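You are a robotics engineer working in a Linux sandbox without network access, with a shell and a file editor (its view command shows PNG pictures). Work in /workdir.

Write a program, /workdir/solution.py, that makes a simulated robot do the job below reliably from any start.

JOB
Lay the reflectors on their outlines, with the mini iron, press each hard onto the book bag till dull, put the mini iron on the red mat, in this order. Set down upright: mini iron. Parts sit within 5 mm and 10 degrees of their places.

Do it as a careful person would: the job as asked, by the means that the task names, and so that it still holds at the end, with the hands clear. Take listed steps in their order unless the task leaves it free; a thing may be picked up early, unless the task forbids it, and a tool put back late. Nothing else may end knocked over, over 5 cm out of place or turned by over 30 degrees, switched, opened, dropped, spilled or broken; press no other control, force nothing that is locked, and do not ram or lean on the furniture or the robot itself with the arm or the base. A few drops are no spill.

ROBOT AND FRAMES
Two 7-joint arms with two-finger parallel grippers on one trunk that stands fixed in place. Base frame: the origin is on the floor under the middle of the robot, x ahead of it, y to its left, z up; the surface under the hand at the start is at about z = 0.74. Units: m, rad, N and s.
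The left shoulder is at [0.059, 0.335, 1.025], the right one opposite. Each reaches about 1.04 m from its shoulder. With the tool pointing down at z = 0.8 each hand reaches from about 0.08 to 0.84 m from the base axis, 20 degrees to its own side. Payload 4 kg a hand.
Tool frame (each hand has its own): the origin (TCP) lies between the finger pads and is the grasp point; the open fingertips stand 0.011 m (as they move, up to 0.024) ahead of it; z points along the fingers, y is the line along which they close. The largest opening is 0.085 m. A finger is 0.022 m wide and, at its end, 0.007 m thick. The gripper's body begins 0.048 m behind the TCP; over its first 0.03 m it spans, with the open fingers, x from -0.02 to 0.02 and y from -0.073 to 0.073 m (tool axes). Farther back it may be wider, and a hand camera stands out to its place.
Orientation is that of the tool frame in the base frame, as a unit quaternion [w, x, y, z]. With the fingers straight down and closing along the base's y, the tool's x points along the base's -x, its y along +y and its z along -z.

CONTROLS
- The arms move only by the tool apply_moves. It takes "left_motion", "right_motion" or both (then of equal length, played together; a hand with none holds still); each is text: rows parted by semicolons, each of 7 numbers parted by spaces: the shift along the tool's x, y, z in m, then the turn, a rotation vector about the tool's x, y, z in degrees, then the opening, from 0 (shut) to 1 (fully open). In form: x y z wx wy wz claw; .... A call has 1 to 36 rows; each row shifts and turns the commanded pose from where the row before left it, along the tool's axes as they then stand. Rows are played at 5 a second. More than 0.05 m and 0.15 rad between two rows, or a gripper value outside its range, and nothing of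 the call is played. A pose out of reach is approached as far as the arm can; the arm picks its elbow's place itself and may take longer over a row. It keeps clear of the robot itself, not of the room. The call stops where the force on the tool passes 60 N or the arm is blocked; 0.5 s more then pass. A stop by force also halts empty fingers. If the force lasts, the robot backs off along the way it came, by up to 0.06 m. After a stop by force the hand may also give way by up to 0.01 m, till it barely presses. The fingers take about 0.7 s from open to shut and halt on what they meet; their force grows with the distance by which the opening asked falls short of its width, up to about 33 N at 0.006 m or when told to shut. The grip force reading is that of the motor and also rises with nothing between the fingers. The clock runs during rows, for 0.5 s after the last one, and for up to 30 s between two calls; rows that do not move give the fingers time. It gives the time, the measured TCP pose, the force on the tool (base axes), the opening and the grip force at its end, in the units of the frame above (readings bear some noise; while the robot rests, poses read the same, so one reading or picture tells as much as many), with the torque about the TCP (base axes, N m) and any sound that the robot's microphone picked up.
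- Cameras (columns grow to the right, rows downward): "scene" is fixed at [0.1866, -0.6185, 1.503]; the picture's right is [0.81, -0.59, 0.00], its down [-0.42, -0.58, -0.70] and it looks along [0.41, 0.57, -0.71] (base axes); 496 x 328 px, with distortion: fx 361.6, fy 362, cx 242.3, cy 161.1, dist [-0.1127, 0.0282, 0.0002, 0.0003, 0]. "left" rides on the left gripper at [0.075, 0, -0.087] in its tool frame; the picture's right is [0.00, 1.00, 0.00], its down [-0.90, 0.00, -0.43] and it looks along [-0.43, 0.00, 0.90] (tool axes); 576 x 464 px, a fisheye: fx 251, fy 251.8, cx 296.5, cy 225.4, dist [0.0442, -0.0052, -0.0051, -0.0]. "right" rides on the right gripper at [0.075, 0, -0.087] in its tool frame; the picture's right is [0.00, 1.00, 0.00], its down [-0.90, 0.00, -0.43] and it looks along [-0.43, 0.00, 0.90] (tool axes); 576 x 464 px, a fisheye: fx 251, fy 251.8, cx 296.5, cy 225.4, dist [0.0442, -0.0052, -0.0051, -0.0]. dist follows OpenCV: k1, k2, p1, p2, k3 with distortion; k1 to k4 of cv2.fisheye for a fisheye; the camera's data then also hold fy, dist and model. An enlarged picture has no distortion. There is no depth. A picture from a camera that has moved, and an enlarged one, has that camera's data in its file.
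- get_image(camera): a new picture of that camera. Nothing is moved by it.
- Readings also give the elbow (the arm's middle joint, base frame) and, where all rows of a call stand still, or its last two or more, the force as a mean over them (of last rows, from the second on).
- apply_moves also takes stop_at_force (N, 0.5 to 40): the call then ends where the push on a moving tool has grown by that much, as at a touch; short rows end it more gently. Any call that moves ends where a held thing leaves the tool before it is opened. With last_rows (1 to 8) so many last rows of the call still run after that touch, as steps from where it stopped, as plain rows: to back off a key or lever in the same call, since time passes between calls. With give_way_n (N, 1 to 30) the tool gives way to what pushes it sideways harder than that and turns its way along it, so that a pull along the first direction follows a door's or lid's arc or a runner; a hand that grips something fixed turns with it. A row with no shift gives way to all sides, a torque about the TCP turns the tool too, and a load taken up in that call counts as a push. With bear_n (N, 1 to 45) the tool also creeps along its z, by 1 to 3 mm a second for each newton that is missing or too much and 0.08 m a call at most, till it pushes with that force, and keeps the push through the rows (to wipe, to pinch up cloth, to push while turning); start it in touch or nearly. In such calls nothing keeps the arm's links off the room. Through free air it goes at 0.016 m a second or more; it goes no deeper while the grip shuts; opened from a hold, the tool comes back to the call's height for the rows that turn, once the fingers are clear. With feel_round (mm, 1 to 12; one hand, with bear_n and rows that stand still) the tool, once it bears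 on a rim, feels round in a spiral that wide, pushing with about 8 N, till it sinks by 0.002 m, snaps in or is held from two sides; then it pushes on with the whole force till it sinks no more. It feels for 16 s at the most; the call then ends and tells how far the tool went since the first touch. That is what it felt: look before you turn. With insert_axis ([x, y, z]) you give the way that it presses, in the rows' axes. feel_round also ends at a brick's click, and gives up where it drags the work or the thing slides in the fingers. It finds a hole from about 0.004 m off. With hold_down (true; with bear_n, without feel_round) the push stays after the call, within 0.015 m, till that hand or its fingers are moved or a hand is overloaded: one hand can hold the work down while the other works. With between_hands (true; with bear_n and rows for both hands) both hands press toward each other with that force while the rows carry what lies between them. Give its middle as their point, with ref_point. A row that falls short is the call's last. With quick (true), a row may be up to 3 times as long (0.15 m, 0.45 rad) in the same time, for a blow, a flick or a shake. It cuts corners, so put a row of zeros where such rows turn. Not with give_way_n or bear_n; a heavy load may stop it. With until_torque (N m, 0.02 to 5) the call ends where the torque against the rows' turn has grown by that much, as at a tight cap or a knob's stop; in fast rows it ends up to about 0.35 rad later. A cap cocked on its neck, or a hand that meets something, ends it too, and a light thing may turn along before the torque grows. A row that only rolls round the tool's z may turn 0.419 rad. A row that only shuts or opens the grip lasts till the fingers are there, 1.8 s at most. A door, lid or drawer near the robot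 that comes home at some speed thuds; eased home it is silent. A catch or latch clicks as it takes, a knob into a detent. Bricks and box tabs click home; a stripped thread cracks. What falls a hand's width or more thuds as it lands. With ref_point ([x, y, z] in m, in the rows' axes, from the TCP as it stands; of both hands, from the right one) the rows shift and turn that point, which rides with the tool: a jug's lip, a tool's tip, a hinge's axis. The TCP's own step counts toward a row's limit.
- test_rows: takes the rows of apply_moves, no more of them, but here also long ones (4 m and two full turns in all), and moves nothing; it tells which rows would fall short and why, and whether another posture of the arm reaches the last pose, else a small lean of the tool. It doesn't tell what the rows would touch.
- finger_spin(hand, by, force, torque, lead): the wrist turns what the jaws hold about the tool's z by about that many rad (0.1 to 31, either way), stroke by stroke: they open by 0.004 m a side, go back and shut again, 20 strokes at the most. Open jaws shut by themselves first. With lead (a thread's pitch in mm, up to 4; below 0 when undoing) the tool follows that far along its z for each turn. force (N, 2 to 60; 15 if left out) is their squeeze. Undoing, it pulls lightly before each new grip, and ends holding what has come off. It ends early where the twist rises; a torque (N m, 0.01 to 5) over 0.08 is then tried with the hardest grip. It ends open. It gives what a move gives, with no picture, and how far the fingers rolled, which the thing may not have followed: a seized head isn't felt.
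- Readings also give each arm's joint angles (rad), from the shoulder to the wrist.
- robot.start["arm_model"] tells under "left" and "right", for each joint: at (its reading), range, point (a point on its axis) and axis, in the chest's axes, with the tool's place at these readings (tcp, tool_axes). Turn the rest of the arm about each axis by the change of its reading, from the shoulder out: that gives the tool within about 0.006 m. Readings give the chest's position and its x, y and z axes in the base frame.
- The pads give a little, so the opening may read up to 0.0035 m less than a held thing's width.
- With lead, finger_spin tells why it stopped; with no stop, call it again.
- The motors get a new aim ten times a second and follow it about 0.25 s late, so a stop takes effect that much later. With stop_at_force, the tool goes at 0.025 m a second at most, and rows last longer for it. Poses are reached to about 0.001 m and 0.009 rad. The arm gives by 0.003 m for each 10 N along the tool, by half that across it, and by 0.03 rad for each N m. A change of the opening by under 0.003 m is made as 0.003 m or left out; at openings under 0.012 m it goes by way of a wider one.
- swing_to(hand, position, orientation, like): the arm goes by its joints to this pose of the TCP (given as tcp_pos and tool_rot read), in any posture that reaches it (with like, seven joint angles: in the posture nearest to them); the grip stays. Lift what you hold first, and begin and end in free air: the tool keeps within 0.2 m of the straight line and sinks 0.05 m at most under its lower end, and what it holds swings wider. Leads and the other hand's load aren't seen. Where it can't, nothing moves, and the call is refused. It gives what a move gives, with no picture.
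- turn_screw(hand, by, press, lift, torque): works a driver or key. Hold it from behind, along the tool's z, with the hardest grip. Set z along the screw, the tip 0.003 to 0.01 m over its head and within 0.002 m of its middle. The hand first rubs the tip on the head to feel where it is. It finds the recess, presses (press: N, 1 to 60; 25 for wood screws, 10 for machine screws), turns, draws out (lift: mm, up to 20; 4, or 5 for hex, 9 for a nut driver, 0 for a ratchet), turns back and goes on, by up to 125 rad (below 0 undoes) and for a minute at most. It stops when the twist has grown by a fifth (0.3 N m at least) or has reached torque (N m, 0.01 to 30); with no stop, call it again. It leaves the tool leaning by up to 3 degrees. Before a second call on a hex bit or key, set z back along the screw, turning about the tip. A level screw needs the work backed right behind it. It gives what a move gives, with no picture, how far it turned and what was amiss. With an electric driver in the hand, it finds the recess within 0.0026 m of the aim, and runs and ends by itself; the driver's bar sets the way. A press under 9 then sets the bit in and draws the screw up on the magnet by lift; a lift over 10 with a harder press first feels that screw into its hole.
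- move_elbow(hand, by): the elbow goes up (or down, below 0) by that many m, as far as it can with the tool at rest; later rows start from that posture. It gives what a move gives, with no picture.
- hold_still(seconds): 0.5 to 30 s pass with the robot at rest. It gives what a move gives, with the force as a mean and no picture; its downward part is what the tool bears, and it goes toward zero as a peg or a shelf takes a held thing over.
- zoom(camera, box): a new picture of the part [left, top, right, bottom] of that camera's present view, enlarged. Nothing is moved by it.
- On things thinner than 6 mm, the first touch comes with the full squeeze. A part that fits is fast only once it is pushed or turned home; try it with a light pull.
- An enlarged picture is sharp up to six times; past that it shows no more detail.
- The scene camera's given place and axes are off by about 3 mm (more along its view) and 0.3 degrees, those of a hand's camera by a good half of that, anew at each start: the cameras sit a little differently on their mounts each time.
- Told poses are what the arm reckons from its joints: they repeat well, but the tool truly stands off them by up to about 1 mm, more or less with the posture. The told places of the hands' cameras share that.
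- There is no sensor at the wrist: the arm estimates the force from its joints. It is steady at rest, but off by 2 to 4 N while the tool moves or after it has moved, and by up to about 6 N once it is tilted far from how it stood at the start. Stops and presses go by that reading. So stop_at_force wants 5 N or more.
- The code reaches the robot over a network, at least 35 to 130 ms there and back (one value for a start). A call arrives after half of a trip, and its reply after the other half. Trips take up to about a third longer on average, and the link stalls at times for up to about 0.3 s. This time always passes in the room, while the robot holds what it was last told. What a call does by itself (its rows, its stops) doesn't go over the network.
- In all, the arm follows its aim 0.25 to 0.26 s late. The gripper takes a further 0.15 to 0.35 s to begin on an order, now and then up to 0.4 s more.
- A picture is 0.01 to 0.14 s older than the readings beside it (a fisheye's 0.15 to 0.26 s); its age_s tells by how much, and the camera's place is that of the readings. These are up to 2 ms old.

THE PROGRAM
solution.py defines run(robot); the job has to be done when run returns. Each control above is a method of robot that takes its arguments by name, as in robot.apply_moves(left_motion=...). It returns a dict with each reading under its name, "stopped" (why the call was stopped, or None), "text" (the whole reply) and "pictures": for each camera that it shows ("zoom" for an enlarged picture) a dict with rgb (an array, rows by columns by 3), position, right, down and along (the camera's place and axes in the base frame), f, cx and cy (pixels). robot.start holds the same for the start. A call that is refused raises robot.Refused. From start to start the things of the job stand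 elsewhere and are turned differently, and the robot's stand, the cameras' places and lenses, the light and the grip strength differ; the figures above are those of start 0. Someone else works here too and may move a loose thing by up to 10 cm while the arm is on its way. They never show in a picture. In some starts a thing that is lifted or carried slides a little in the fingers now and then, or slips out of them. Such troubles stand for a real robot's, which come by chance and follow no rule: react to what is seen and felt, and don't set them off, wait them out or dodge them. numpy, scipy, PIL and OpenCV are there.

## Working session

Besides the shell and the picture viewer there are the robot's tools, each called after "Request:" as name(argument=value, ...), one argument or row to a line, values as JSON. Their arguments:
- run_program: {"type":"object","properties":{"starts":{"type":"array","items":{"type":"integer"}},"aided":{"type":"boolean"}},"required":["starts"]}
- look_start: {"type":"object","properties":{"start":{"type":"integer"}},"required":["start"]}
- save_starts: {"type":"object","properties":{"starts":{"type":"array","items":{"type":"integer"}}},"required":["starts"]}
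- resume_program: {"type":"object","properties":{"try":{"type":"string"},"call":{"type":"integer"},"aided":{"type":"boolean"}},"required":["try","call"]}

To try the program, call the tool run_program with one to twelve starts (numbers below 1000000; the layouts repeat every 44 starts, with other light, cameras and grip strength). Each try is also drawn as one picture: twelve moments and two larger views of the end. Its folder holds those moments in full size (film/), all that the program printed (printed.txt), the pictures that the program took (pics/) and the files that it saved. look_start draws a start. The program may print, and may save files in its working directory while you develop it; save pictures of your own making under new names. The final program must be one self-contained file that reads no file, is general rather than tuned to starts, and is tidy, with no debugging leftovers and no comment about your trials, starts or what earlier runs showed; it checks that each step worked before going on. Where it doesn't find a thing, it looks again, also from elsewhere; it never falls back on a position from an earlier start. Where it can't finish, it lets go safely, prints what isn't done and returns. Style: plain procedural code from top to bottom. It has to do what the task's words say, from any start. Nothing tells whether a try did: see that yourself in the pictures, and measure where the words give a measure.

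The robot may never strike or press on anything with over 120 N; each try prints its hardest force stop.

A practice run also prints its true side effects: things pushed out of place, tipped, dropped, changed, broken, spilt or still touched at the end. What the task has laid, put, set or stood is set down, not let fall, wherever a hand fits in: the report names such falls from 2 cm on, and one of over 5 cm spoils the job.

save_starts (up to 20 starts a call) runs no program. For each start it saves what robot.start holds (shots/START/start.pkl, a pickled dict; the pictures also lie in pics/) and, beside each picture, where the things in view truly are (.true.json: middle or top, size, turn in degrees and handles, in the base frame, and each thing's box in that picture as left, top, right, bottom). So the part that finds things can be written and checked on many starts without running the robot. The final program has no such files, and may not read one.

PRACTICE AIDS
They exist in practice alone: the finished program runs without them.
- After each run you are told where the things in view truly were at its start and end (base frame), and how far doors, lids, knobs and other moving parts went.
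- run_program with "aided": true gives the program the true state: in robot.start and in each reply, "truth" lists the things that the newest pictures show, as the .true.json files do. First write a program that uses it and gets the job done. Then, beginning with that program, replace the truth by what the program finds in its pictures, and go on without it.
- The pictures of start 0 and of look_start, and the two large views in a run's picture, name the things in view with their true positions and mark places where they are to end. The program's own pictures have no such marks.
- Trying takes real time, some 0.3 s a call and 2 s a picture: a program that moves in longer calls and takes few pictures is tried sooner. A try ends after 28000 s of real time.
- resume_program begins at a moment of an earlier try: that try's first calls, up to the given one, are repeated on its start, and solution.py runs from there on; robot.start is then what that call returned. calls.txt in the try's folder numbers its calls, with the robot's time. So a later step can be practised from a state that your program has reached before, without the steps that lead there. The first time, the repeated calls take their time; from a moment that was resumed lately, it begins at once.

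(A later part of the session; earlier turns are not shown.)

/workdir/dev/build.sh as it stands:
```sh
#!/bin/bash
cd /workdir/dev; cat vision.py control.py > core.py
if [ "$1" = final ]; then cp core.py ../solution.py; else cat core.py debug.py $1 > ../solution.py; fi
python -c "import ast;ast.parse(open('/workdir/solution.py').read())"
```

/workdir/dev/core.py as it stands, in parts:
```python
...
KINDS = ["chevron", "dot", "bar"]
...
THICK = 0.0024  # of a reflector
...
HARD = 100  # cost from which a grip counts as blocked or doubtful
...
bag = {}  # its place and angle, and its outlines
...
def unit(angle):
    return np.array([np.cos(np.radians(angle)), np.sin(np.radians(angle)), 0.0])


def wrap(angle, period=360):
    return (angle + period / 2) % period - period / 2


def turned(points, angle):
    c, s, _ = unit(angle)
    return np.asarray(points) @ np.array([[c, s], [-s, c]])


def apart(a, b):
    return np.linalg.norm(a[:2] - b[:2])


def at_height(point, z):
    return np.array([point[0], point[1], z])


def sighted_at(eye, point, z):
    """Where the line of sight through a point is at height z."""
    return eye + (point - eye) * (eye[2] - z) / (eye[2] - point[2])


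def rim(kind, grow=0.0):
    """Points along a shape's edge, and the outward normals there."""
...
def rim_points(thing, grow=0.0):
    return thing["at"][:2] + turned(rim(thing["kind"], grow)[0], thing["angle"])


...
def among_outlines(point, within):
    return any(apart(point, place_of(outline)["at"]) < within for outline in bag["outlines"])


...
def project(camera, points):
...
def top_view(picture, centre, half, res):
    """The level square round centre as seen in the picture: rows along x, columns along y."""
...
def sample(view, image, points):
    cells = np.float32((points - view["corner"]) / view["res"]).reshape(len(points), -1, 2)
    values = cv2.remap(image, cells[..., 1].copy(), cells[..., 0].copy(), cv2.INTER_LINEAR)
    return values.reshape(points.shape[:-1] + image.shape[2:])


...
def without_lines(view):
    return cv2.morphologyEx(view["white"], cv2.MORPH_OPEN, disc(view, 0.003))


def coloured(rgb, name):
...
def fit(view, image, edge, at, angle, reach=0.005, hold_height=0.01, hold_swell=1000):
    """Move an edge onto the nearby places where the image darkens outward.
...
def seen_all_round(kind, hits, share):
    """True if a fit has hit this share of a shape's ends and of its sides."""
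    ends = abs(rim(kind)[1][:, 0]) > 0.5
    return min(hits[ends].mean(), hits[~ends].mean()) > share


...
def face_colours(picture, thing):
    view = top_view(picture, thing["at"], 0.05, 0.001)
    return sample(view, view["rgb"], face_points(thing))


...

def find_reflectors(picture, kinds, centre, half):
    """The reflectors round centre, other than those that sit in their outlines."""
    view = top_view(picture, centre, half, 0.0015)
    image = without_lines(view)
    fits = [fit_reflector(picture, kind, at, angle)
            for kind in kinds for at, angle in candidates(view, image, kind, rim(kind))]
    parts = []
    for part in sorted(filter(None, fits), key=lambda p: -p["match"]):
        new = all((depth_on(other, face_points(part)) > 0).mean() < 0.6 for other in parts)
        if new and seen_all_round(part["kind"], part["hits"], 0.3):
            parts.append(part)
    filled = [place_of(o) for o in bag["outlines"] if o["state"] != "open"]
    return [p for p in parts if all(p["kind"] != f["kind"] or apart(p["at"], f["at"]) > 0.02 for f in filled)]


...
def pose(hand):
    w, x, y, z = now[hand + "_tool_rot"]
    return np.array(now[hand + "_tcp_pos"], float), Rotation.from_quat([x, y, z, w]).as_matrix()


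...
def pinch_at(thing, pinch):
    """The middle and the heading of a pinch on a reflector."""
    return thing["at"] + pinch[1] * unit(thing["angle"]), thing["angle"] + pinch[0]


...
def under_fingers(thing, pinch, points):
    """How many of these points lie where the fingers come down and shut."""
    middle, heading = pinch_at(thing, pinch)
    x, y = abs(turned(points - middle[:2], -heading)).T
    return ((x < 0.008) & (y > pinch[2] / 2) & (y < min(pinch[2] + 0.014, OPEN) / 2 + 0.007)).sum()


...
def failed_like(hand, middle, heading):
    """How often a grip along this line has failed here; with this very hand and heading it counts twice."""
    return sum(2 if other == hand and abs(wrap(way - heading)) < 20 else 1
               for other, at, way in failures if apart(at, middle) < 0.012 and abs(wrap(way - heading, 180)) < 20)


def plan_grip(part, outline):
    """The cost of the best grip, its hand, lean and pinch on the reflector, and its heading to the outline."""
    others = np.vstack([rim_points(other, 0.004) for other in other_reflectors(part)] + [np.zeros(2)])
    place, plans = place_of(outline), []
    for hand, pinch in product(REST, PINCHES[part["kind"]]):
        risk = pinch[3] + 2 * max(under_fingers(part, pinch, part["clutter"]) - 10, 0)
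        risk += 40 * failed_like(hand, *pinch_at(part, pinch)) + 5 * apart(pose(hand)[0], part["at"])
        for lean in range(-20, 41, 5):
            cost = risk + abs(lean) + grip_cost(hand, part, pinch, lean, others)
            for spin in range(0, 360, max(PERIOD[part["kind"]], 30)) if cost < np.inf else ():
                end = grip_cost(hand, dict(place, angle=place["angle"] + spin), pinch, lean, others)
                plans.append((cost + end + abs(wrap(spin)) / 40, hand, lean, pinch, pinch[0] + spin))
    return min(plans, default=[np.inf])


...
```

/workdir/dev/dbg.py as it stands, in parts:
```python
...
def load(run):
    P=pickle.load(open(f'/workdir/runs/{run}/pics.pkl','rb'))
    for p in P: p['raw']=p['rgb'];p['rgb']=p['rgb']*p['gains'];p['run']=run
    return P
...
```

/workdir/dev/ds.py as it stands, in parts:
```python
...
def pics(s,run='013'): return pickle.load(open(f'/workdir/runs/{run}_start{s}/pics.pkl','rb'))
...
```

```bash
cd /workdir/dev; cat > tilt2.py <<'E'
import sys,pickle,time,numpy as np,collections,core
from core import *
C=pickle.load(open('tilt1.pkl','rb'))
def tipped(picture, at, turn):
    axes = {axis: turn.apply(picture[axis]) for axis in ("right", "down", "along")}
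    return dict(picture, position=at + turn.apply(picture["position"] - at), **axes)
def make(slopes, pen):
    def fit_sloping(picture, kind, at, angle, way, slope):
        turn = Rotation.from_rotvec(slope * unit(angle + way), degrees=True)
        view = top_view(tipped(picture, at, turn), at, 0.055, 0.0003)
        part = fit(view, without_lines(view), rim(kind), at, angle, 0.006)
        return dict(part, at=at + turn.inv().apply(part["at"] - at), slope=slope)
    def fit_reflector(picture, kind, at, angle):
        on_bag = sighted_at(picture["position"], at, bag["at"][2] + THICK)
        if among_outlines(on_bag, 0.035):
            view = top_view(picture, on_bag, 0.055, 0.0003)
            part = fit(view, without_lines(view) ** 3, rim(kind), on_bag, angle, 0.006, 1000, 1)
        else:
            part = fit_sloping(picture, kind, at, angle, 0, 0)
            if 0.4 < part['match'] < 0.95:
                part = max([part] + [fit_sloping(picture, kind, at, angle, w, s) for w, s in slopes[kind]], key=lambda p: p['match'] - pen * (p['slope'] != 0))
        part.update(kind=kind, angle=bag["angle"] if kind == "dot" else part["angle"])
        real = part["match"] > 0.6 and abs(part["at"][2] - at[2]) < 0.035
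        return part if real and coloured(face_colours(picture, part), "grey").mean() > 0.85 else None
    return fit_reflector
R=[(0,18),(0,-18)]; P=[(90,14),(90,-14)]
V={'old':core.fit_reflector,'roll':make({'bar':R,'chevron':[],'dot':[]},0.05),'both':make({'bar':R+[(90,8),(90,-8)],'chevron':R+P,'dot':R+P},0.05)}
def one(i):
    d,p,kind,at,yaw,tilt=C[i]; out={}
    bag.clear(); bag.update(p['bag']); pic=dict(p,rgb=p['rgb']*p['gains'])
    c=at_height(at,bag['at'][2] if p['tag']=='look_down' else at[2])
    for name in sys.argv[1:]:
        core.fit_reflector=V[name]
        f=min(find_reflectors(pic,[kind],c,0.07),key=lambda q:apart(q['at'],at),default=None)
        if f and apart(f['at'],at)<0.025:
            e=turned((f['at']-at)[:2],-f['angle']); out[name]=(e[0],e[1],f['at'][2]-at[2],wrap(f['angle']-yaw-90,180),f['match'],f.get('slope',0))
        else: out[name]=None
    return kind,p['tag'],out
from multiprocessing import Pool
res=Pool(2).map(one,range(len(C)))
for kind in KINDS:
  for tag in('look_down','pick_up'):
    for name in sys.argv[1:]:
        a=[o[name] for k,t,o in res if k==kind and t==tag]; b=np.array([x for x in a if x])
        pc=lambda v:np.percentile(abs(v),[50,90,100]).round(1).tolist()
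        print(kind,tag,name,f'{len(b)}/{len(a)}','along',pc(1000*b[:,0]),'across',pc(1000*b[:,1]),'z',pc(1000*b[:,2]),*(['ang',pc(b[:,3])] if kind=='bar' else []),'m',np.median(b[:,4]).round(2),'sloped',(b[:,5]!=0).sum())
E
time python tilt2.py old roll both
```

```text
chevron look_down old 31/32 along [1.8, 2.6, 2.9] across [0.7, 2.5, 7.4] z [2.2, 6.6, 18.9] m 1.0 sloped 0
chevron look_down roll 31/32 along [1.8, 2.6, 2.9] across [0.7, 2.5, 7.4] z [2.2, 6.6, 18.9] m 1.0 sloped 0
chevron look_down both 32/32 along [1.5, 2.7, 3.2] across [0.8, 2.1, 7.4] z [2.5, 9.2, 18.9] m 1.0 sloped 6
chevron pick_up old 24/31 along [1.3, 2.8, 4.9] across [1.1, 2.0, 2.8] z [4.6, 9.1, 12.1] m 0.85 sloped 0
chevron pick_up roll 24/31 along [1.3, 2.8, 4.9] across [1.1, 2.0, 2.8] z [4.6, 9.1, 12.1] m 0.85 sloped 0
chevron pick_up both 29/31 along [1.1, 2.7, 3.4] across [0.8, 1.6, 2.8] z [3.4, 6.2, 10.8] m 0.9 sloped 18
dot look_down old 11/11 along [0.6, 0.8, 2.2] across [0.6, 2.3, 2.5] z [1.9, 13.7, 22.2] m 1.0 sloped 0
dot look_down roll 11/11 along [0.6, 0.8, 2.2] across [0.6, 2.3, 2.5] z [1.9, 13.7, 22.2] m 1.0 sloped 0
dot look_down both 11/11 along [0.6, 0.8, 2.2] across [0.6, 2.5, 2.6] z [1.9, 11.3, 13.7] m 1.0 sloped 1
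dot pick_up old 5/11 along [0.8, 2.7, 3.5] across [0.3, 6.4, 10.3] z [5.9, 15.3, 19.0] m 0.78 sloped 0
dot pick_up roll 5/11 along [0.8, 2.7, 3.5] across [0.3, 6.4, 10.3] z [5.9, 15.3, 19.0] m 0.78 sloped 0
dot pick_up both 10/11 along [0.9, 2.7, 4.1] across [1.0, 2.5, 2.7] z [2.9, 4.9, 5.3] m 1.0 sloped 10
bar look_down old 81/88 along [1.0, 2.7, 8.4] across [1.6, 4.9, 7.6] z [2.7, 17.5, 29.6] ang [0.3, 0.8, 3.8] m 0.93 sloped 0
bar look_down roll 86/88 along [1.0, 2.8, 8.4] across [1.4, 4.8, 7.6] z [2.2, 17.7, 29.0] ang [0.3, 0.9, 3.8] m 1.0 sloped 47
bar look_down both 87/88 along [1.0, 2.8, 8.4] across [1.4, 4.7, 7.6] z [2.3, 17.6, 29.0] ang [0.3, 1.1, 3.8] m 1.0 sloped 50
bar pick_up old 63/78 along [1.2, 5.3, 13.5] across [1.1, 6.4, 15.1] z [3.5, 13.4, 27.2] ang [0.4, 1.1, 5.3] m 0.87 sloped 0
bar pick_up roll 77/78 along [1.2, 2.8, 6.8] across [1.2, 2.5, 9.9] z [1.8, 8.2, 15.8] ang [0.3, 1.1, 4.5] m 0.91 sloped 42
bar pick_up both 78/78 along [1.2, 3.4, 13.5] across [1.1, 2.5, 15.1] z [1.7, 8.3, 27.2] ang [0.2, 0.9, 6.2] m 0.94 sloped 47
real	1m31.673s
user	2m29.672s
sys	0m30.082s
```

```bash
cd /workdir/dev; python - <<'E'
s=open('tilt2.py').read()
s=s.replace("V={'old'","R2=R+[(0,32),(0,-32)]\nV={'wide':make({'bar':R2,'chevron':R+P,'dot':R+P},0.05),'same':make({k:[(w,s) for w in (0,90) for s in (-16,16)] for k in KINDS},0.05),'old'")
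s+='''
for (k,t,o),c in zip(res,C):
    x=o[sys.argv[-1]]
    if x is None or abs(x[2])>0.012 or abs(x[0])>0.004: print(c[0],k,t,'tilt',c[5],'z',c[3][2],x and np.round([1000*x[0],1000*x[1],1000*x[2],*x[3:]],2).tolist())
'''
open('tilt2.py','w').write(s)
E
time python tilt2.py same wide
```

```text
chevron look_down same 31/32 along [1.5, 2.7, 3.1] across [0.7, 2.1, 7.4] z [2.4, 8.6, 18.9] m 1.0 sloped 5
chevron look_down wide 32/32 along [1.5, 2.7, 3.2] across [0.8, 2.1, 7.4] z [2.5, 9.2, 18.9] m 1.0 sloped 6
chevron pick_up same 29/31 along [1.0, 1.9, 3.4] across [1.0, 1.6, 4.2] z [3.2, 7.1, 14.2] m 0.9 sloped 20
chevron pick_up wide 29/31 along [1.1, 2.7, 3.4] across [0.8, 1.6, 2.8] z [3.4, 6.2, 10.8] m 0.9 sloped 18
dot look_down same 11/11 along [0.6, 1.1, 2.2] across [0.6, 2.5, 2.5] z [1.9, 11.3, 13.7] m 1.0 sloped 1
dot look_down wide 11/11 along [0.6, 0.8, 2.2] across [0.6, 2.5, 2.6] z [1.9, 11.3, 13.7] m 1.0 sloped 1
dot pick_up same 10/11 along [1.0, 1.4, 2.6] across [1.1, 3.5, 4.9] z [4.1, 5.4, 6.5] m 1.0 sloped 10
dot pick_up wide 10/11 along [0.9, 2.7, 4.1] across [1.0, 2.5, 2.7] z [2.9, 4.9, 5.3] m 1.0 sloped 10
bar look_down same 86/88 along [1.0, 2.7, 8.4] across [1.3, 4.5, 7.6] z [1.9, 17.6, 29.1] ang [0.3, 1.1, 3.8] m 1.0 sloped 50
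bar look_down wide 87/88 along [1.0, 2.8, 8.4] across [1.4, 4.5, 7.6] z [2.3, 16.6, 29.0] ang [0.3, 1.0, 3.8] m 1.0 sloped 48
bar pick_up same 78/78 along [1.2, 3.0, 13.5] across [1.1, 3.0, 15.1] z [1.8, 6.4, 27.2] ang [0.3, 0.9, 5.3] m 1.0 sloped 54
bar pick_up wide 77/78 along [1.2, 2.9, 6.8] across [1.2, 2.5, 9.9] z [1.9, 8.2, 15.8] ang [0.3, 1.1, 4.5] m 0.91 sloped 42
/023_start73 bar pick_up tilt 12 z 0.755 [4.15, -0.85, -1.75, 0.76, 0.91, 0.0]
/023_start75 bar look_down tilt 18 z 0.763 [-8.44, -2.33, 8.18, -3.83, 0.66, 0.0]
/023_start75 bar pick_up tilt 18 z 0.763 None
/024_start77 chevron look_down tilt 10 z 0.755 [-2.75, 7.42, -18.87, -88.08, 0.76, 0.0]
/024_start77 dot pick_up tilt 12 z 0.754 None
/024_start81 chevron pick_up tilt 18 z 0.749 None
/025_start84 chevron look_down tilt 12 z 0.754 [1.07, -3.44, -12.29, -89.42, 0.86, 0.0]
/025_start86 chevron pick_up tilt 10 z 0.756 None
/034_start75 dot pick_up tilt 27 z 0.759 [-4.14, -0.55, -4.15, -20.02, 0.75, -18.0]
/034_start75 dot look_down tilt 25 z 0.758 [-0.74, 2.2, -13.69, -21.03, 0.95, 0.0]
/034_start84 chevron look_down tilt 11 z 0.756 [-0.09, -0.65, 12.86, 89.71, 0.98, -18.0]
036_start206 bar look_down tilt 15 z 0.755 [-0.73, 6.76, -22.24, 0.84, 0.87, 0.0]
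036_start206 bar pick_up tilt 15 z 0.755 [4.27, -1.96, 8.05, 1.94, 0.81, 18.0]
036_start206 bar look_down tilt 15 z 0.756 [-1.31, 4.91, -17.82, 0.4, 0.87, 0.0]
036_start206 bar look_down tilt 14 z 0.756 [-1.38, 4.22, -18.05, 0.36, 0.87, 0.0]
036_start206 bar pick_up tilt 14 z 0.756 [6.16, 7.06, -12.86, 1.55, 0.75, 0.0]
036_start206 bar look_down tilt 9 z 0.754 [1.75, 4.96, -14.12, -1.18, 0.87, 0.0]
036_start206 bar look_down tilt 22 z 0.756 [3.71, -4.96, 28.96, -0.09, 0.82, 0.0]
036_start206 bar pick_up tilt 22 z 0.756 [1.24, -0.47, -13.3, 0.19, 0.87, 0.0]
036_start206 bar look_down tilt 13 z 0.755 [0.59, 7.64, -22.36, -0.08, 0.87, 0.0]
036_start206 bar pick_up tilt 13 z 0.755 [-5.29, 9.86, -15.79, -0.55, 0.84, 0.0]
036_start206 bar look_down tilt 13 z 0.755 [1.57, 5.42, -17.49, 0.34, 0.87, 0.0]
036_start206 bar look_down tilt 15 z 0.755 [2.32, 6.44, -23.21, 0.06, 0.87, 0.0]
036_start206 bar look_down tilt 15 z 0.755 [5.03, -1.93, 15.07, 0.91, 0.87, 18.0]
036_start208 bar look_down tilt 14 z 0.754 [-1.17, -4.51, 15.94, -0.73, 0.84, 18.0]
/036_start72 bar look_down tilt 22 z 0.756 None
/036_start72 bar look_down tilt 13 z 0.754 [-3.0, -4.22, 19.42, -0.13, 0.87, 18.0]
/036_start80 bar pick_up tilt 14 z 0.754 [6.82, 9.87, -15.78, -0.45, 0.82, 0.0]
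/036_start86 bar look_down tilt 14 z 0.754 [0.37, 5.8, -21.51, -0.4, 0.87, 0.0]
real	1m26.797s
user	2m23.310s
sys	0m27.535s
```

```bash
cd /workdir/dev; python - <<'E'
s=open('tilt2.py').read()
s=s.replace("V={'wide'","V={'ten':make({'bar':[(0,s) for s in(-20,-10,10,20)],'chevron':R+P,'dot':R+P},0.05),'all8':make({k:[(w,s) for w in (0,90) for s in (-20,-10,10,20)] for k in KINDS},0.05),'wide'")
open('tilt2.py','w').write(s)
E
time python tilt2.py all8 ten
```

```text
chevron look_down all8 31/32 along [1.6, 2.6, 3.0] across [0.7, 2.1, 3.4] z [2.1, 4.9, 12.3] m 1.0 sloped 6
chevron look_down ten 32/32 along [1.5, 2.7, 3.2] across [0.8, 2.1, 7.4] z [2.5, 9.2, 18.9] m 1.0 sloped 6
chevron pick_up all8 30/31 along [1.2, 1.8, 4.5] across [0.7, 1.4, 1.9] z [1.8, 6.5, 9.6] m 1.0 sloped 27
chevron pick_up ten 29/31 along [1.1, 2.7, 3.4] across [0.8, 1.6, 2.8] z [3.4, 6.2, 10.8] m 0.9 sloped 18
dot look_down all8 11/11 along [0.6, 0.9, 2.2] across [0.6, 2.5, 2.5] z [1.9, 8.2, 13.7] m 1.0 sloped 1
dot look_down ten 11/11 along [0.6, 0.8, 2.2] across [0.6, 2.5, 2.6] z [1.9, 11.3, 13.7] m 1.0 sloped 1
dot pick_up all8 11/11 along [1.3, 2.6, 4.1] across [0.8, 2.0, 4.7] z [3.5, 5.6, 6.6] m 1.0 sloped 11
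dot pick_up ten 10/11 along [0.9, 2.7, 4.1] across [1.0, 2.5, 2.7] z [2.9, 4.9, 5.3] m 1.0 sloped 10
bar look_down all8 84/88 along [1.0, 2.8, 8.4] across [1.1, 2.5, 6.4] z [2.3, 6.0, 29.6] ang [0.3, 0.9, 3.8] m 1.0 sloped 55
bar look_down ten 84/88 along [1.0, 3.0, 8.9] across [1.2, 2.5, 6.4] z [2.3, 6.0, 29.6] ang [0.3, 0.8, 3.8] m 1.0 sloped 54
bar pick_up all8 78/78 along [1.2, 2.8, 10.7] across [1.1, 2.2, 9.9] z [1.8, 5.1, 18.0] ang [0.2, 0.9, 5.4] m 0.99 sloped 62
bar pick_up ten 77/78 along [1.2, 2.8, 7.7] across [1.1, 2.2, 9.9] z [2.2, 6.2, 15.8] ang [0.2, 1.1, 5.0] m 0.97 sloped 57
/023_start75 bar look_down tilt 18 z 0.763 [-8.44, -2.33, 8.18, -3.83, 0.66, 0.0]
/023_start75 bar pick_up tilt 18 z 0.763 None
/024_start77 chevron look_down tilt 10 z 0.755 [-2.75, 7.42, -18.87, -88.08, 0.76, 0.0]
/024_start77 dot pick_up tilt 12 z 0.754 None
/024_start81 chevron pick_up tilt 18 z 0.749 None
/025_start77 bar look_down tilt 10 z 0.764 [8.9, -1.82, 16.86, -1.35, 0.85, 10.0]
/025_start84 chevron look_down tilt 12 z 0.754 [1.07, -3.44, -12.29, -89.42, 0.86, 0.0]
/025_start86 chevron pick_up tilt 10 z 0.756 None
/034_start72 bar pick_up tilt 19 z 0.75 [-7.71, 7.38, -11.97, -4.96, 0.87, 10.0]
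/034_start75 dot pick_up tilt 27 z 0.759 [-4.14, -0.55, -4.15, -20.02, 0.75, -18.0]
/034_start75 dot look_down tilt 25 z 0.758 [-0.74, 2.2, -13.69, -21.03, 0.95, 0.0]
/034_start84 chevron look_down tilt 11 z 0.756 [-0.09, -0.65, 12.86, 89.71, 0.98, -18.0]
036_start206 bar look_down tilt 22 z 0.756 [3.45, -4.98, 29.63, -0.09, 0.82, 0.0]
036_start206 bar look_down tilt 22 z 0.756 [3.71, -4.96, 28.96, -0.09, 0.82, 0.0]
036_start206 bar pick_up tilt 22 z 0.756 [1.24, -0.47, -13.3, 0.19, 0.87, 0.0]
036_start206 bar pick_up tilt 13 z 0.755 [-5.29, 9.86, -15.79, -0.55, 0.84, 0.0]
036_start206 bar look_down tilt 15 z 0.755 [2.32, 6.44, -23.21, 0.06, 0.87, 0.0]
036_start208 bar look_down tilt 17 z 0.755 None
/036_start70 bar look_down tilt 16 z 0.755 None
/036_start70 bar look_down tilt 16 z 0.755 None
/036_start72 bar look_down tilt 18 z 0.755 None
/036_start80 bar pick_up tilt 14 z 0.754 [6.82, 9.87, -15.78, -0.45, 0.82, 0.0]
real	1m53.222s
user	2m59.591s
sys	0m41.253s
```

```bash
cd /workdir/dev; python - <<'E'
s=open('tilt2.py').read()
s=s.replace("def make(slopes, pen):","def make(slopes, pen, kz=0):").replace("p['match'] - pen * (p['slope'] != 0))","p['match'] - pen * (p['slope'] != 0) - kz * abs(p['at'][2] - at[2]))")
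s=s.replace("V={'ten'","A8={k:[(w,s) for w in (0,90) for s in (-20,-10,10,20)] for k in KINDS}\nA4={k:[(w,s) for w in (0,90) for s in (-15,15)] for k in KINDS}\nV={'z8':make(A8,0.05,8),'z4':make(A4,0.05,8),'ten'")
open('tilt2.py','w').write(s)
E
time python tilt2.py z4 z8
```

```text
chevron look_down z4 32/32 along [1.6, 2.6, 3.1] across [0.8, 2.1, 4.0] z [2.5, 7.2, 12.3] m 1.0 sloped 7
chevron look_down z8 31/32 along [1.7, 2.6, 3.3] across [0.7, 1.6, 2.8] z [2.4, 8.6, 12.5] m 1.0 sloped 7
chevron pick_up z4 29/31 along [1.1, 1.9, 3.4] across [0.9, 1.6, 2.8] z [2.3, 5.9, 10.8] m 0.92 sloped 20
chevron pick_up z8 30/31 along [1.2, 1.8, 4.5] across [0.8, 1.3, 1.9] z [1.5, 6.4, 7.0] m 1.0 sloped 29
dot look_down z4 11/11 along [0.6, 1.0, 2.2] across [0.6, 2.5, 2.6] z [1.9, 12.3, 13.7] m 1.0 sloped 1
dot look_down z8 11/11 along [0.6, 0.9, 2.2] across [0.6, 2.5, 2.5] z [1.9, 8.2, 13.7] m 1.0 sloped 1
dot pick_up z4 10/11 along [0.9, 1.5, 2.6] across [1.1, 3.4, 5.1] z [4.0, 5.5, 5.6] m 1.0 sloped 10
dot pick_up z8 11/11 along [1.3, 2.6, 4.1] across [0.8, 2.0, 4.7] z [3.3, 5.3, 6.6] m 1.0 sloped 11
bar look_down z4 88/88 along [1.1, 3.0, 8.4] across [1.0, 2.3, 4.9] z [1.7, 7.7, 28.7] ang [0.3, 1.1, 3.8] m 1.0 sloped 62
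bar look_down z8 88/88 along [1.0, 2.8, 8.4] across [1.2, 2.7, 5.0] z [2.5, 8.3, 29.6] ang [0.3, 0.9, 3.8] m 1.0 sloped 60
bar pick_up z4 78/78 along [1.1, 2.6, 4.5] across [1.1, 2.3, 4.4] z [1.7, 4.6, 8.7] ang [0.3, 0.9, 6.0] m 1.0 sloped 66
bar pick_up z8 78/78 along [1.2, 2.6, 10.7] across [1.1, 2.2, 9.7] z [1.4, 3.6, 18.0] ang [0.3, 0.9, 5.4] m 0.99 sloped 71
/023_start75 bar look_down tilt 18 z 0.763 [-8.44, -2.33, 8.18, -3.83, 0.66, 0.0]
/024_start78 chevron look_down tilt 12 z 0.756 [-3.31, -1.57, 12.5, -89.59, 1.0, 20.0]
/024_start78 chevron pick_up tilt 12 z 0.756 [-4.51, 1.89, 0.38, 89.4, 1.0, 10.0]
/024_start81 chevron pick_up tilt 18 z 0.749 None
/034_start70 chevron look_down tilt 12 z 0.748 None
/034_start72 bar pick_up tilt 19 z 0.75 [-7.71, 7.38, -11.97, -4.96, 0.87, 10.0]
/034_start75 dot pick_up tilt 27 z 0.759 [-4.11, -0.55, -4.57, -20.02, 1.0, -20.0]
/034_start75 dot look_down tilt 25 z 0.758 [-0.74, 2.2, -13.69, -21.03, 0.95, 0.0]
036_start206 bar look_down tilt 22 z 0.756 [3.45, -4.98, 29.63, -0.09, 0.82, 0.0]
036_start206 bar look_down tilt 22 z 0.756 [3.38, -4.34, 24.56, -0.21, 0.85, -10.0]
036_start206 bar pick_up tilt 15 z 0.755 [-10.67, 9.73, -17.99, -5.38, 0.87, 10.0]
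036_start208 bar look_down tilt 17 z 0.755 [5.18, -3.04, 14.94, -0.19, 0.87, 20.0]
/036_start70 bar look_down tilt 16 z 0.755 [-0.78, -2.49, 14.31, -1.06, 0.84, 20.0]
/036_start70 bar look_down tilt 16 z 0.755 [-0.4, -2.41, 14.75, -1.45, 0.85, 20.0]
/036_start72 bar look_down tilt 22 z 0.756 [1.87, -0.9, 16.27, -0.16, 0.79, 0.0]
/036_start72 bar look_down tilt 18 z 0.755 [-3.32, -4.58, 17.58, 0.17, 0.85, 20.0]
real	1m52.343s
user	3m2.807s
sys	0m38.701s
```

```bash
cd /workdir/dev; python - <<'E'
s=open('vision.py').read()
old=s[s.index("def fit_reflector("):s.index("def find_reflectors(")]
new='''def fit_aslant(picture, kind, at, angle, tilt):
    """Fit a reflector in the plane that this rotation vector would turn level."""
    turn = Rotation.from_rotvec(tilt, degrees=True)
    camera = {axis: turn.apply(picture[axis]) for axis in ("right", "down", "along")}
    view = top_view(dict(picture, position=at + turn.apply(picture["position"] - at), **camera), at, 0.055, 0.0003)
    part = fit(view, without_lines(view), rim(kind), at, angle, 0.006)
    return dict(part, at=at + turn.inv().apply(part["at"] - at))


def fit_reflector(picture, kind, at, angle):
    """Among the outlines a reflector's height is known, and its edge is told from their lines by being brighter."""
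    on_bag = sighted_at(picture["position"], at, bag["at"][2] + THICK)
    if among_outlines(on_bag, 0.035):
        view = top_view(picture, on_bag, 0.055, 0.0003)
        part = fit(view, without_lines(view) ** 3, rim(kind), on_bag, angle, 0.006, 1000, 1)
    else:
        part = level = fit_aslant(picture, kind, at, angle, np.zeros(3))
        if 0.4 < level["match"] < 0.95:  # it may lean on a rail or on the bag's side
            fits = [level] + [fit_aslant(picture, kind, at, angle, 15 * unit(angle + way)) for way in range(0, 360, 90)]
            part = max(fits, key=lambda found: found["match"] + 0.05 * (found is level) - 8 * abs(found["at"][2] - at[2]))
    part.update(kind=kind, angle=bag["angle"] if kind == "dot" else part["angle"])
    real = part["match"] > 0.6 and abs(part["at"][2] - at[2]) < 0.035
    return part if real and coloured(face_colours(picture, part), "grey").mean() > 0.85 else None


'''
open('vision.py','w').write(s.replace(old,new))
s=open('control.py').read()
s=s.replace('''def plan_grip(part, outline):''','''def pinch_risk(part, place, pinch):
    """Edges under the fingers spoil a pinch. A bar that has fallen along the rails tips up unless taken by its ends."""
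    lengthwise = part["kind"] == "bar" and abs(wrap(part["angle"] - place["angle"], 180)) < 30
    if lengthwise and not among_outlines(part["at"], 0.1):
        return 0 if pinch[0] % 180 else HARD + pinch[3]
    return pinch[3] + 2 * max(under_fingers(part, pinch, part["clutter"]) - 10, 0)


def plan_grip(part, outline):''')
s=s.replace('''        risk = pinch[3] + 2 * max(under_fingers(part, pinch, part["clutter"]) - 10, 0)
        risk += 40 * failed_like(hand, *pinch_at(part, pinch)) + 5 * apart(pose(hand)[0], part["at"])
''','''        risk = pinch_risk(part, place, pinch) + 40 * failed_like(hand, *pinch_at(part, pinch))
        risk += 5 * apart(pose(hand)[0], part["at"])
''')
open('control.py','w').write(s)
E
cat vision.py control.py > core.py; cat vision_035.py control_035.py > core035.py; awk 'length>120{print FILENAME": "FNR": "length}' core.py
cat > reg1.py <<'E'
import sys,glob,pickle,time,numpy as np,collections,core,core035
from multiprocessing import Pool
def one(d):
    out=collections.Counter(); notes=[]
    P=[p for p in pickle.load(open(d+'/pics.pkl','rb')) if p['tag']=='look_down' and p['truth'] and 'outlines' in p['bag']]
    for i,p in list(enumerate(P))[::max(1,len(P)//7)]:
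        pic=dict(p,rgb=p['rgb']*p['gains']); eye=np.array(p['position']); al=np.array(p['along']); spot=eye+al*(p['bag']['at'][2]-eye[2])/al[2]
        ts=[t for t in p['truth'] if t['name'].startswith('reflective') and 'centre' in t]
        for name,m in (('old',core035),('new',core)):
            m.bag.clear(); m.bag.update(p['bag']); t0=time.process_time()
            F=m.find_reflectors(pic,m.KINDS,spot,0.19); out[name,'sec']+=time.process_time()-t0; out[name,'pics']+=1
            for f in F:
                ok=any(t['name'].endswith(f['kind']) and m.apart(f['at'],np.array(t['centre']))<0.012 for t in ts)
                out[name,'true' if ok else 'false']+=1
                if not ok: notes.append((d[-12:],p['n'],name,f['kind'],f['at'].round(3).tolist(),round(float(f['match']),2)))
    return out,notes
if __name__=='__main__':
    ds=sorted(sum([glob.glob(f'/workdir/runs/{r}_start*') for r in sys.argv[1:]],[]))
    R=Pool(2).map(one,ds); print(sorted(sum((r[0] for r in R),collections.Counter()).items()))
    for r in R:
        for n in r[1]: print(*n)
E
time python reg1.py 025 033 034
```

```text
core.py: 302: 122
[(('new', 'false'), 2), (('new', 'pics'), 207), (('new', 'sec'), 213.670760327), (('new', 'true'), 179), (('old', 'false'), 2), (('old', 'pics'), 207), (('old', 'sec'), 117.70077460899994), (('old', 'true'), 172)]
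/034_start68 325 old bar [0.569, -0.346, 0.789] 0.68
/034_start68 325 new bar [0.569, -0.346, 0.789] 0.68
/034_start75 101 old bar [0.568, -0.304, 0.782] 0.66
/034_start75 101 new bar [0.568, -0.304, 0.782] 0.66
real	2m52.778s
user	5m28.499s
sys	0m6.105s
```

```bash
cd /workdir/dev; cat > fp1.py <<'E'
import pickle,numpy as np,cv2
from core import *
T=[]
for d,n,at in (('034_start68',325,[0.569,-0.346,0.789]),('034_start75',101,[0.568,-0.304,0.782])):
    p=[p for p in pickle.load(open(f'/workdir/runs/{d}/pics.pkl','rb')) if p['n']==n][0]
    pic=dict(p,rgb=p['rgb']*p['gains']); bag.clear(); bag.update(p['bag'])
    eye=np.array(p['position']); al=np.array(p['along']); spot=eye+al*(p['bag']['at'][2]-eye[2])/al[2]
    v=top_view(pic,np.array(at),0.1,0.0005); im=np.uint8(np.clip(v['rgb'],0,255))
    for f in find_reflectors(pic,KINDS,spot,0.19):
        for q in rim_points(f): cv2.circle(im,tuple(np.int32((q-v['corner'])/v['res'])[::-1].tolist()),1,(255,0,255),-1)
    T.append(im[::-1,::-1]); print([(t['name'],t['centre']) for t in p['truth'] if 'centre' in t and apart(np.array(t['centre']),np.array(at))<0.1])
cv2.imwrite('fp1.png',np.hstack(T)[...,::-1])
E
python fp1.py
```

```text
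[('mini iron', [0.591, -0.37, 0.792]), ('mini iron slider', [0.631, -0.37, 0.792]), ('red mat', [0.587, -0.37, 0.751])]
[('mini iron', [0.591, -0.32, 0.792]), ('mini iron slider', [0.631, -0.32, 0.792]), ('red mat', [0.587, -0.32, 0.751])]
```

View /workdir/dev/fp1.png

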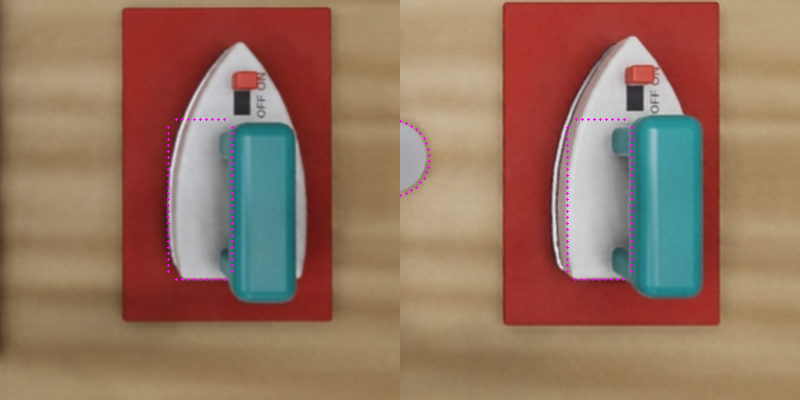

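```bash
cd /workdir/dev; python - <<'E'
s=open('vision.py').read()
s=s.replace('''            part = max(fits, key=lambda found: found["match"] + 0.05 * (found is level) - 8 * abs(found["at"][2] - at[2]))
''','''            part = max(fits, key=lambda p: p["match"] + 0.05 * (p is level) - 8 * abs(p["at"][2] - at[2]))
''')
s=s.replace('''def fit_aslant(''','''def beside_handle(picture, thing):
    """True for the iron's white body, which can look like a bar."""
    view = top_view(picture, thing["at"], 0.05, 0.001)
    return coloured(sample(view, view["rgb"], rim_points(thing, 0.005)), "teal").mean() > 0.1


def fit_aslant(''')
s=s.replace('''        if new and seen_all_round(part["kind"], part["hits"], 0.3):''','''        if new and seen_all_round(part["kind"], part["hits"], 0.3) and not beside_handle(picture, part):''')
open('vision.py','w').write(s)
E
cat vision.py control.py > core.py; awk 'length>120{print FILENAME": "FNR": "length}' core.py
cat > reg2.py <<'E'
# pictures with the iron in view: false reflectors on it, with and without the handle test
import sys,glob,pickle,numpy as np,collections,core
from multiprocessing import Pool
keep=core.beside_handle
def one(d):
    notes=[]; n=0
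    for p in pickle.load(open(d+'/pics.pkl','rb')):
        if p['tag']!='look_down' or not p['truth'] or 'outlines' not in p['bag']: continue
        ir=[t for t in p['truth'] if t['name']=='mini iron']
        if not ir: continue
        u,v=core.project(p,np.array(ir[0]['centre'])); h,w=p['rgb'].shape[:2]
        if not(0.1*w<u<0.9*w and 0.1*h<v<0.9*h): continue
        n+=1; pic=dict(p,rgb=p['rgb']*p['gains']); core.bag.clear(); core.bag.update(p['bag'])
        core.beside_handle=lambda *a:False
        for f in core.find_reflectors(pic,core.KINDS,core.at_height(np.array(ir[0]['centre']),p['bag']['at'][2]),0.1):
            if core.apart(f['at'],np.array(ir[0]['centre']))<0.09: notes.append((d[-12:],p['n'],f['kind'],f['at'].round(3).tolist(),round(float(f['match']),2),'rejected' if keep(pic,f) else 'KEPT'))
    return n,notes
if __name__=='__main__':
    ds=sorted(sum([glob.glob(f'/workdir/runs/{r}_start*') for r in sys.argv[1:]],[]))
    R=Pool(2).map(one,ds); print(sum(r[0] for r in R),'pictures')
    for r in R:
        for n in r[1]: print(*n)
E
time python reg2.py 022 023 024 025 033 034
```

```text
217 pictures
/022_start70 244 bar [0.63, -0.259, 0.76] 0.66 rejected
/023_start72 235 bar [0.613, -0.301, 0.767] 0.63 rejected
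/023_start73 295 bar [0.561, -0.329, 0.761] 0.63 rejected
/024_start77 420 bar [0.568, -0.299, 0.761] 0.69 rejected
/024_start79 356 bar [0.564, -0.34, 0.734] 0.69 rejected
/024_start82 145 bar [0.567, -0.305, 0.78] 0.75 rejected
/025_start59 276 bar [0.559, -0.335, 0.758] 0.69 rejected
/025_start84 469 bar [0.57, -0.337, 0.779] 0.71 rejected
/034_start68 325 bar [0.57, -0.347, 0.785] 0.69 rejected
/034_start75 93 bar [0.568, -0.305, 0.781] 0.68 rejected
/034_start75 101 bar [0.566, -0.308, 0.77] 0.65 rejected
/034_start75 115 bar [0.568, -0.304, 0.782] 0.68 rejected
real	1m59.786s
user	2m52.597s
sys	0m34.527s
```

```bash
cd /workdir/dev; ls -d ../runs/034_start* | sed 's/.*start//' | xargs; ./build.sh inj1.py; wc -l ../solution.py
```

```text
206 68 70 72 75 80 84 86
1299 ../solution.py
```

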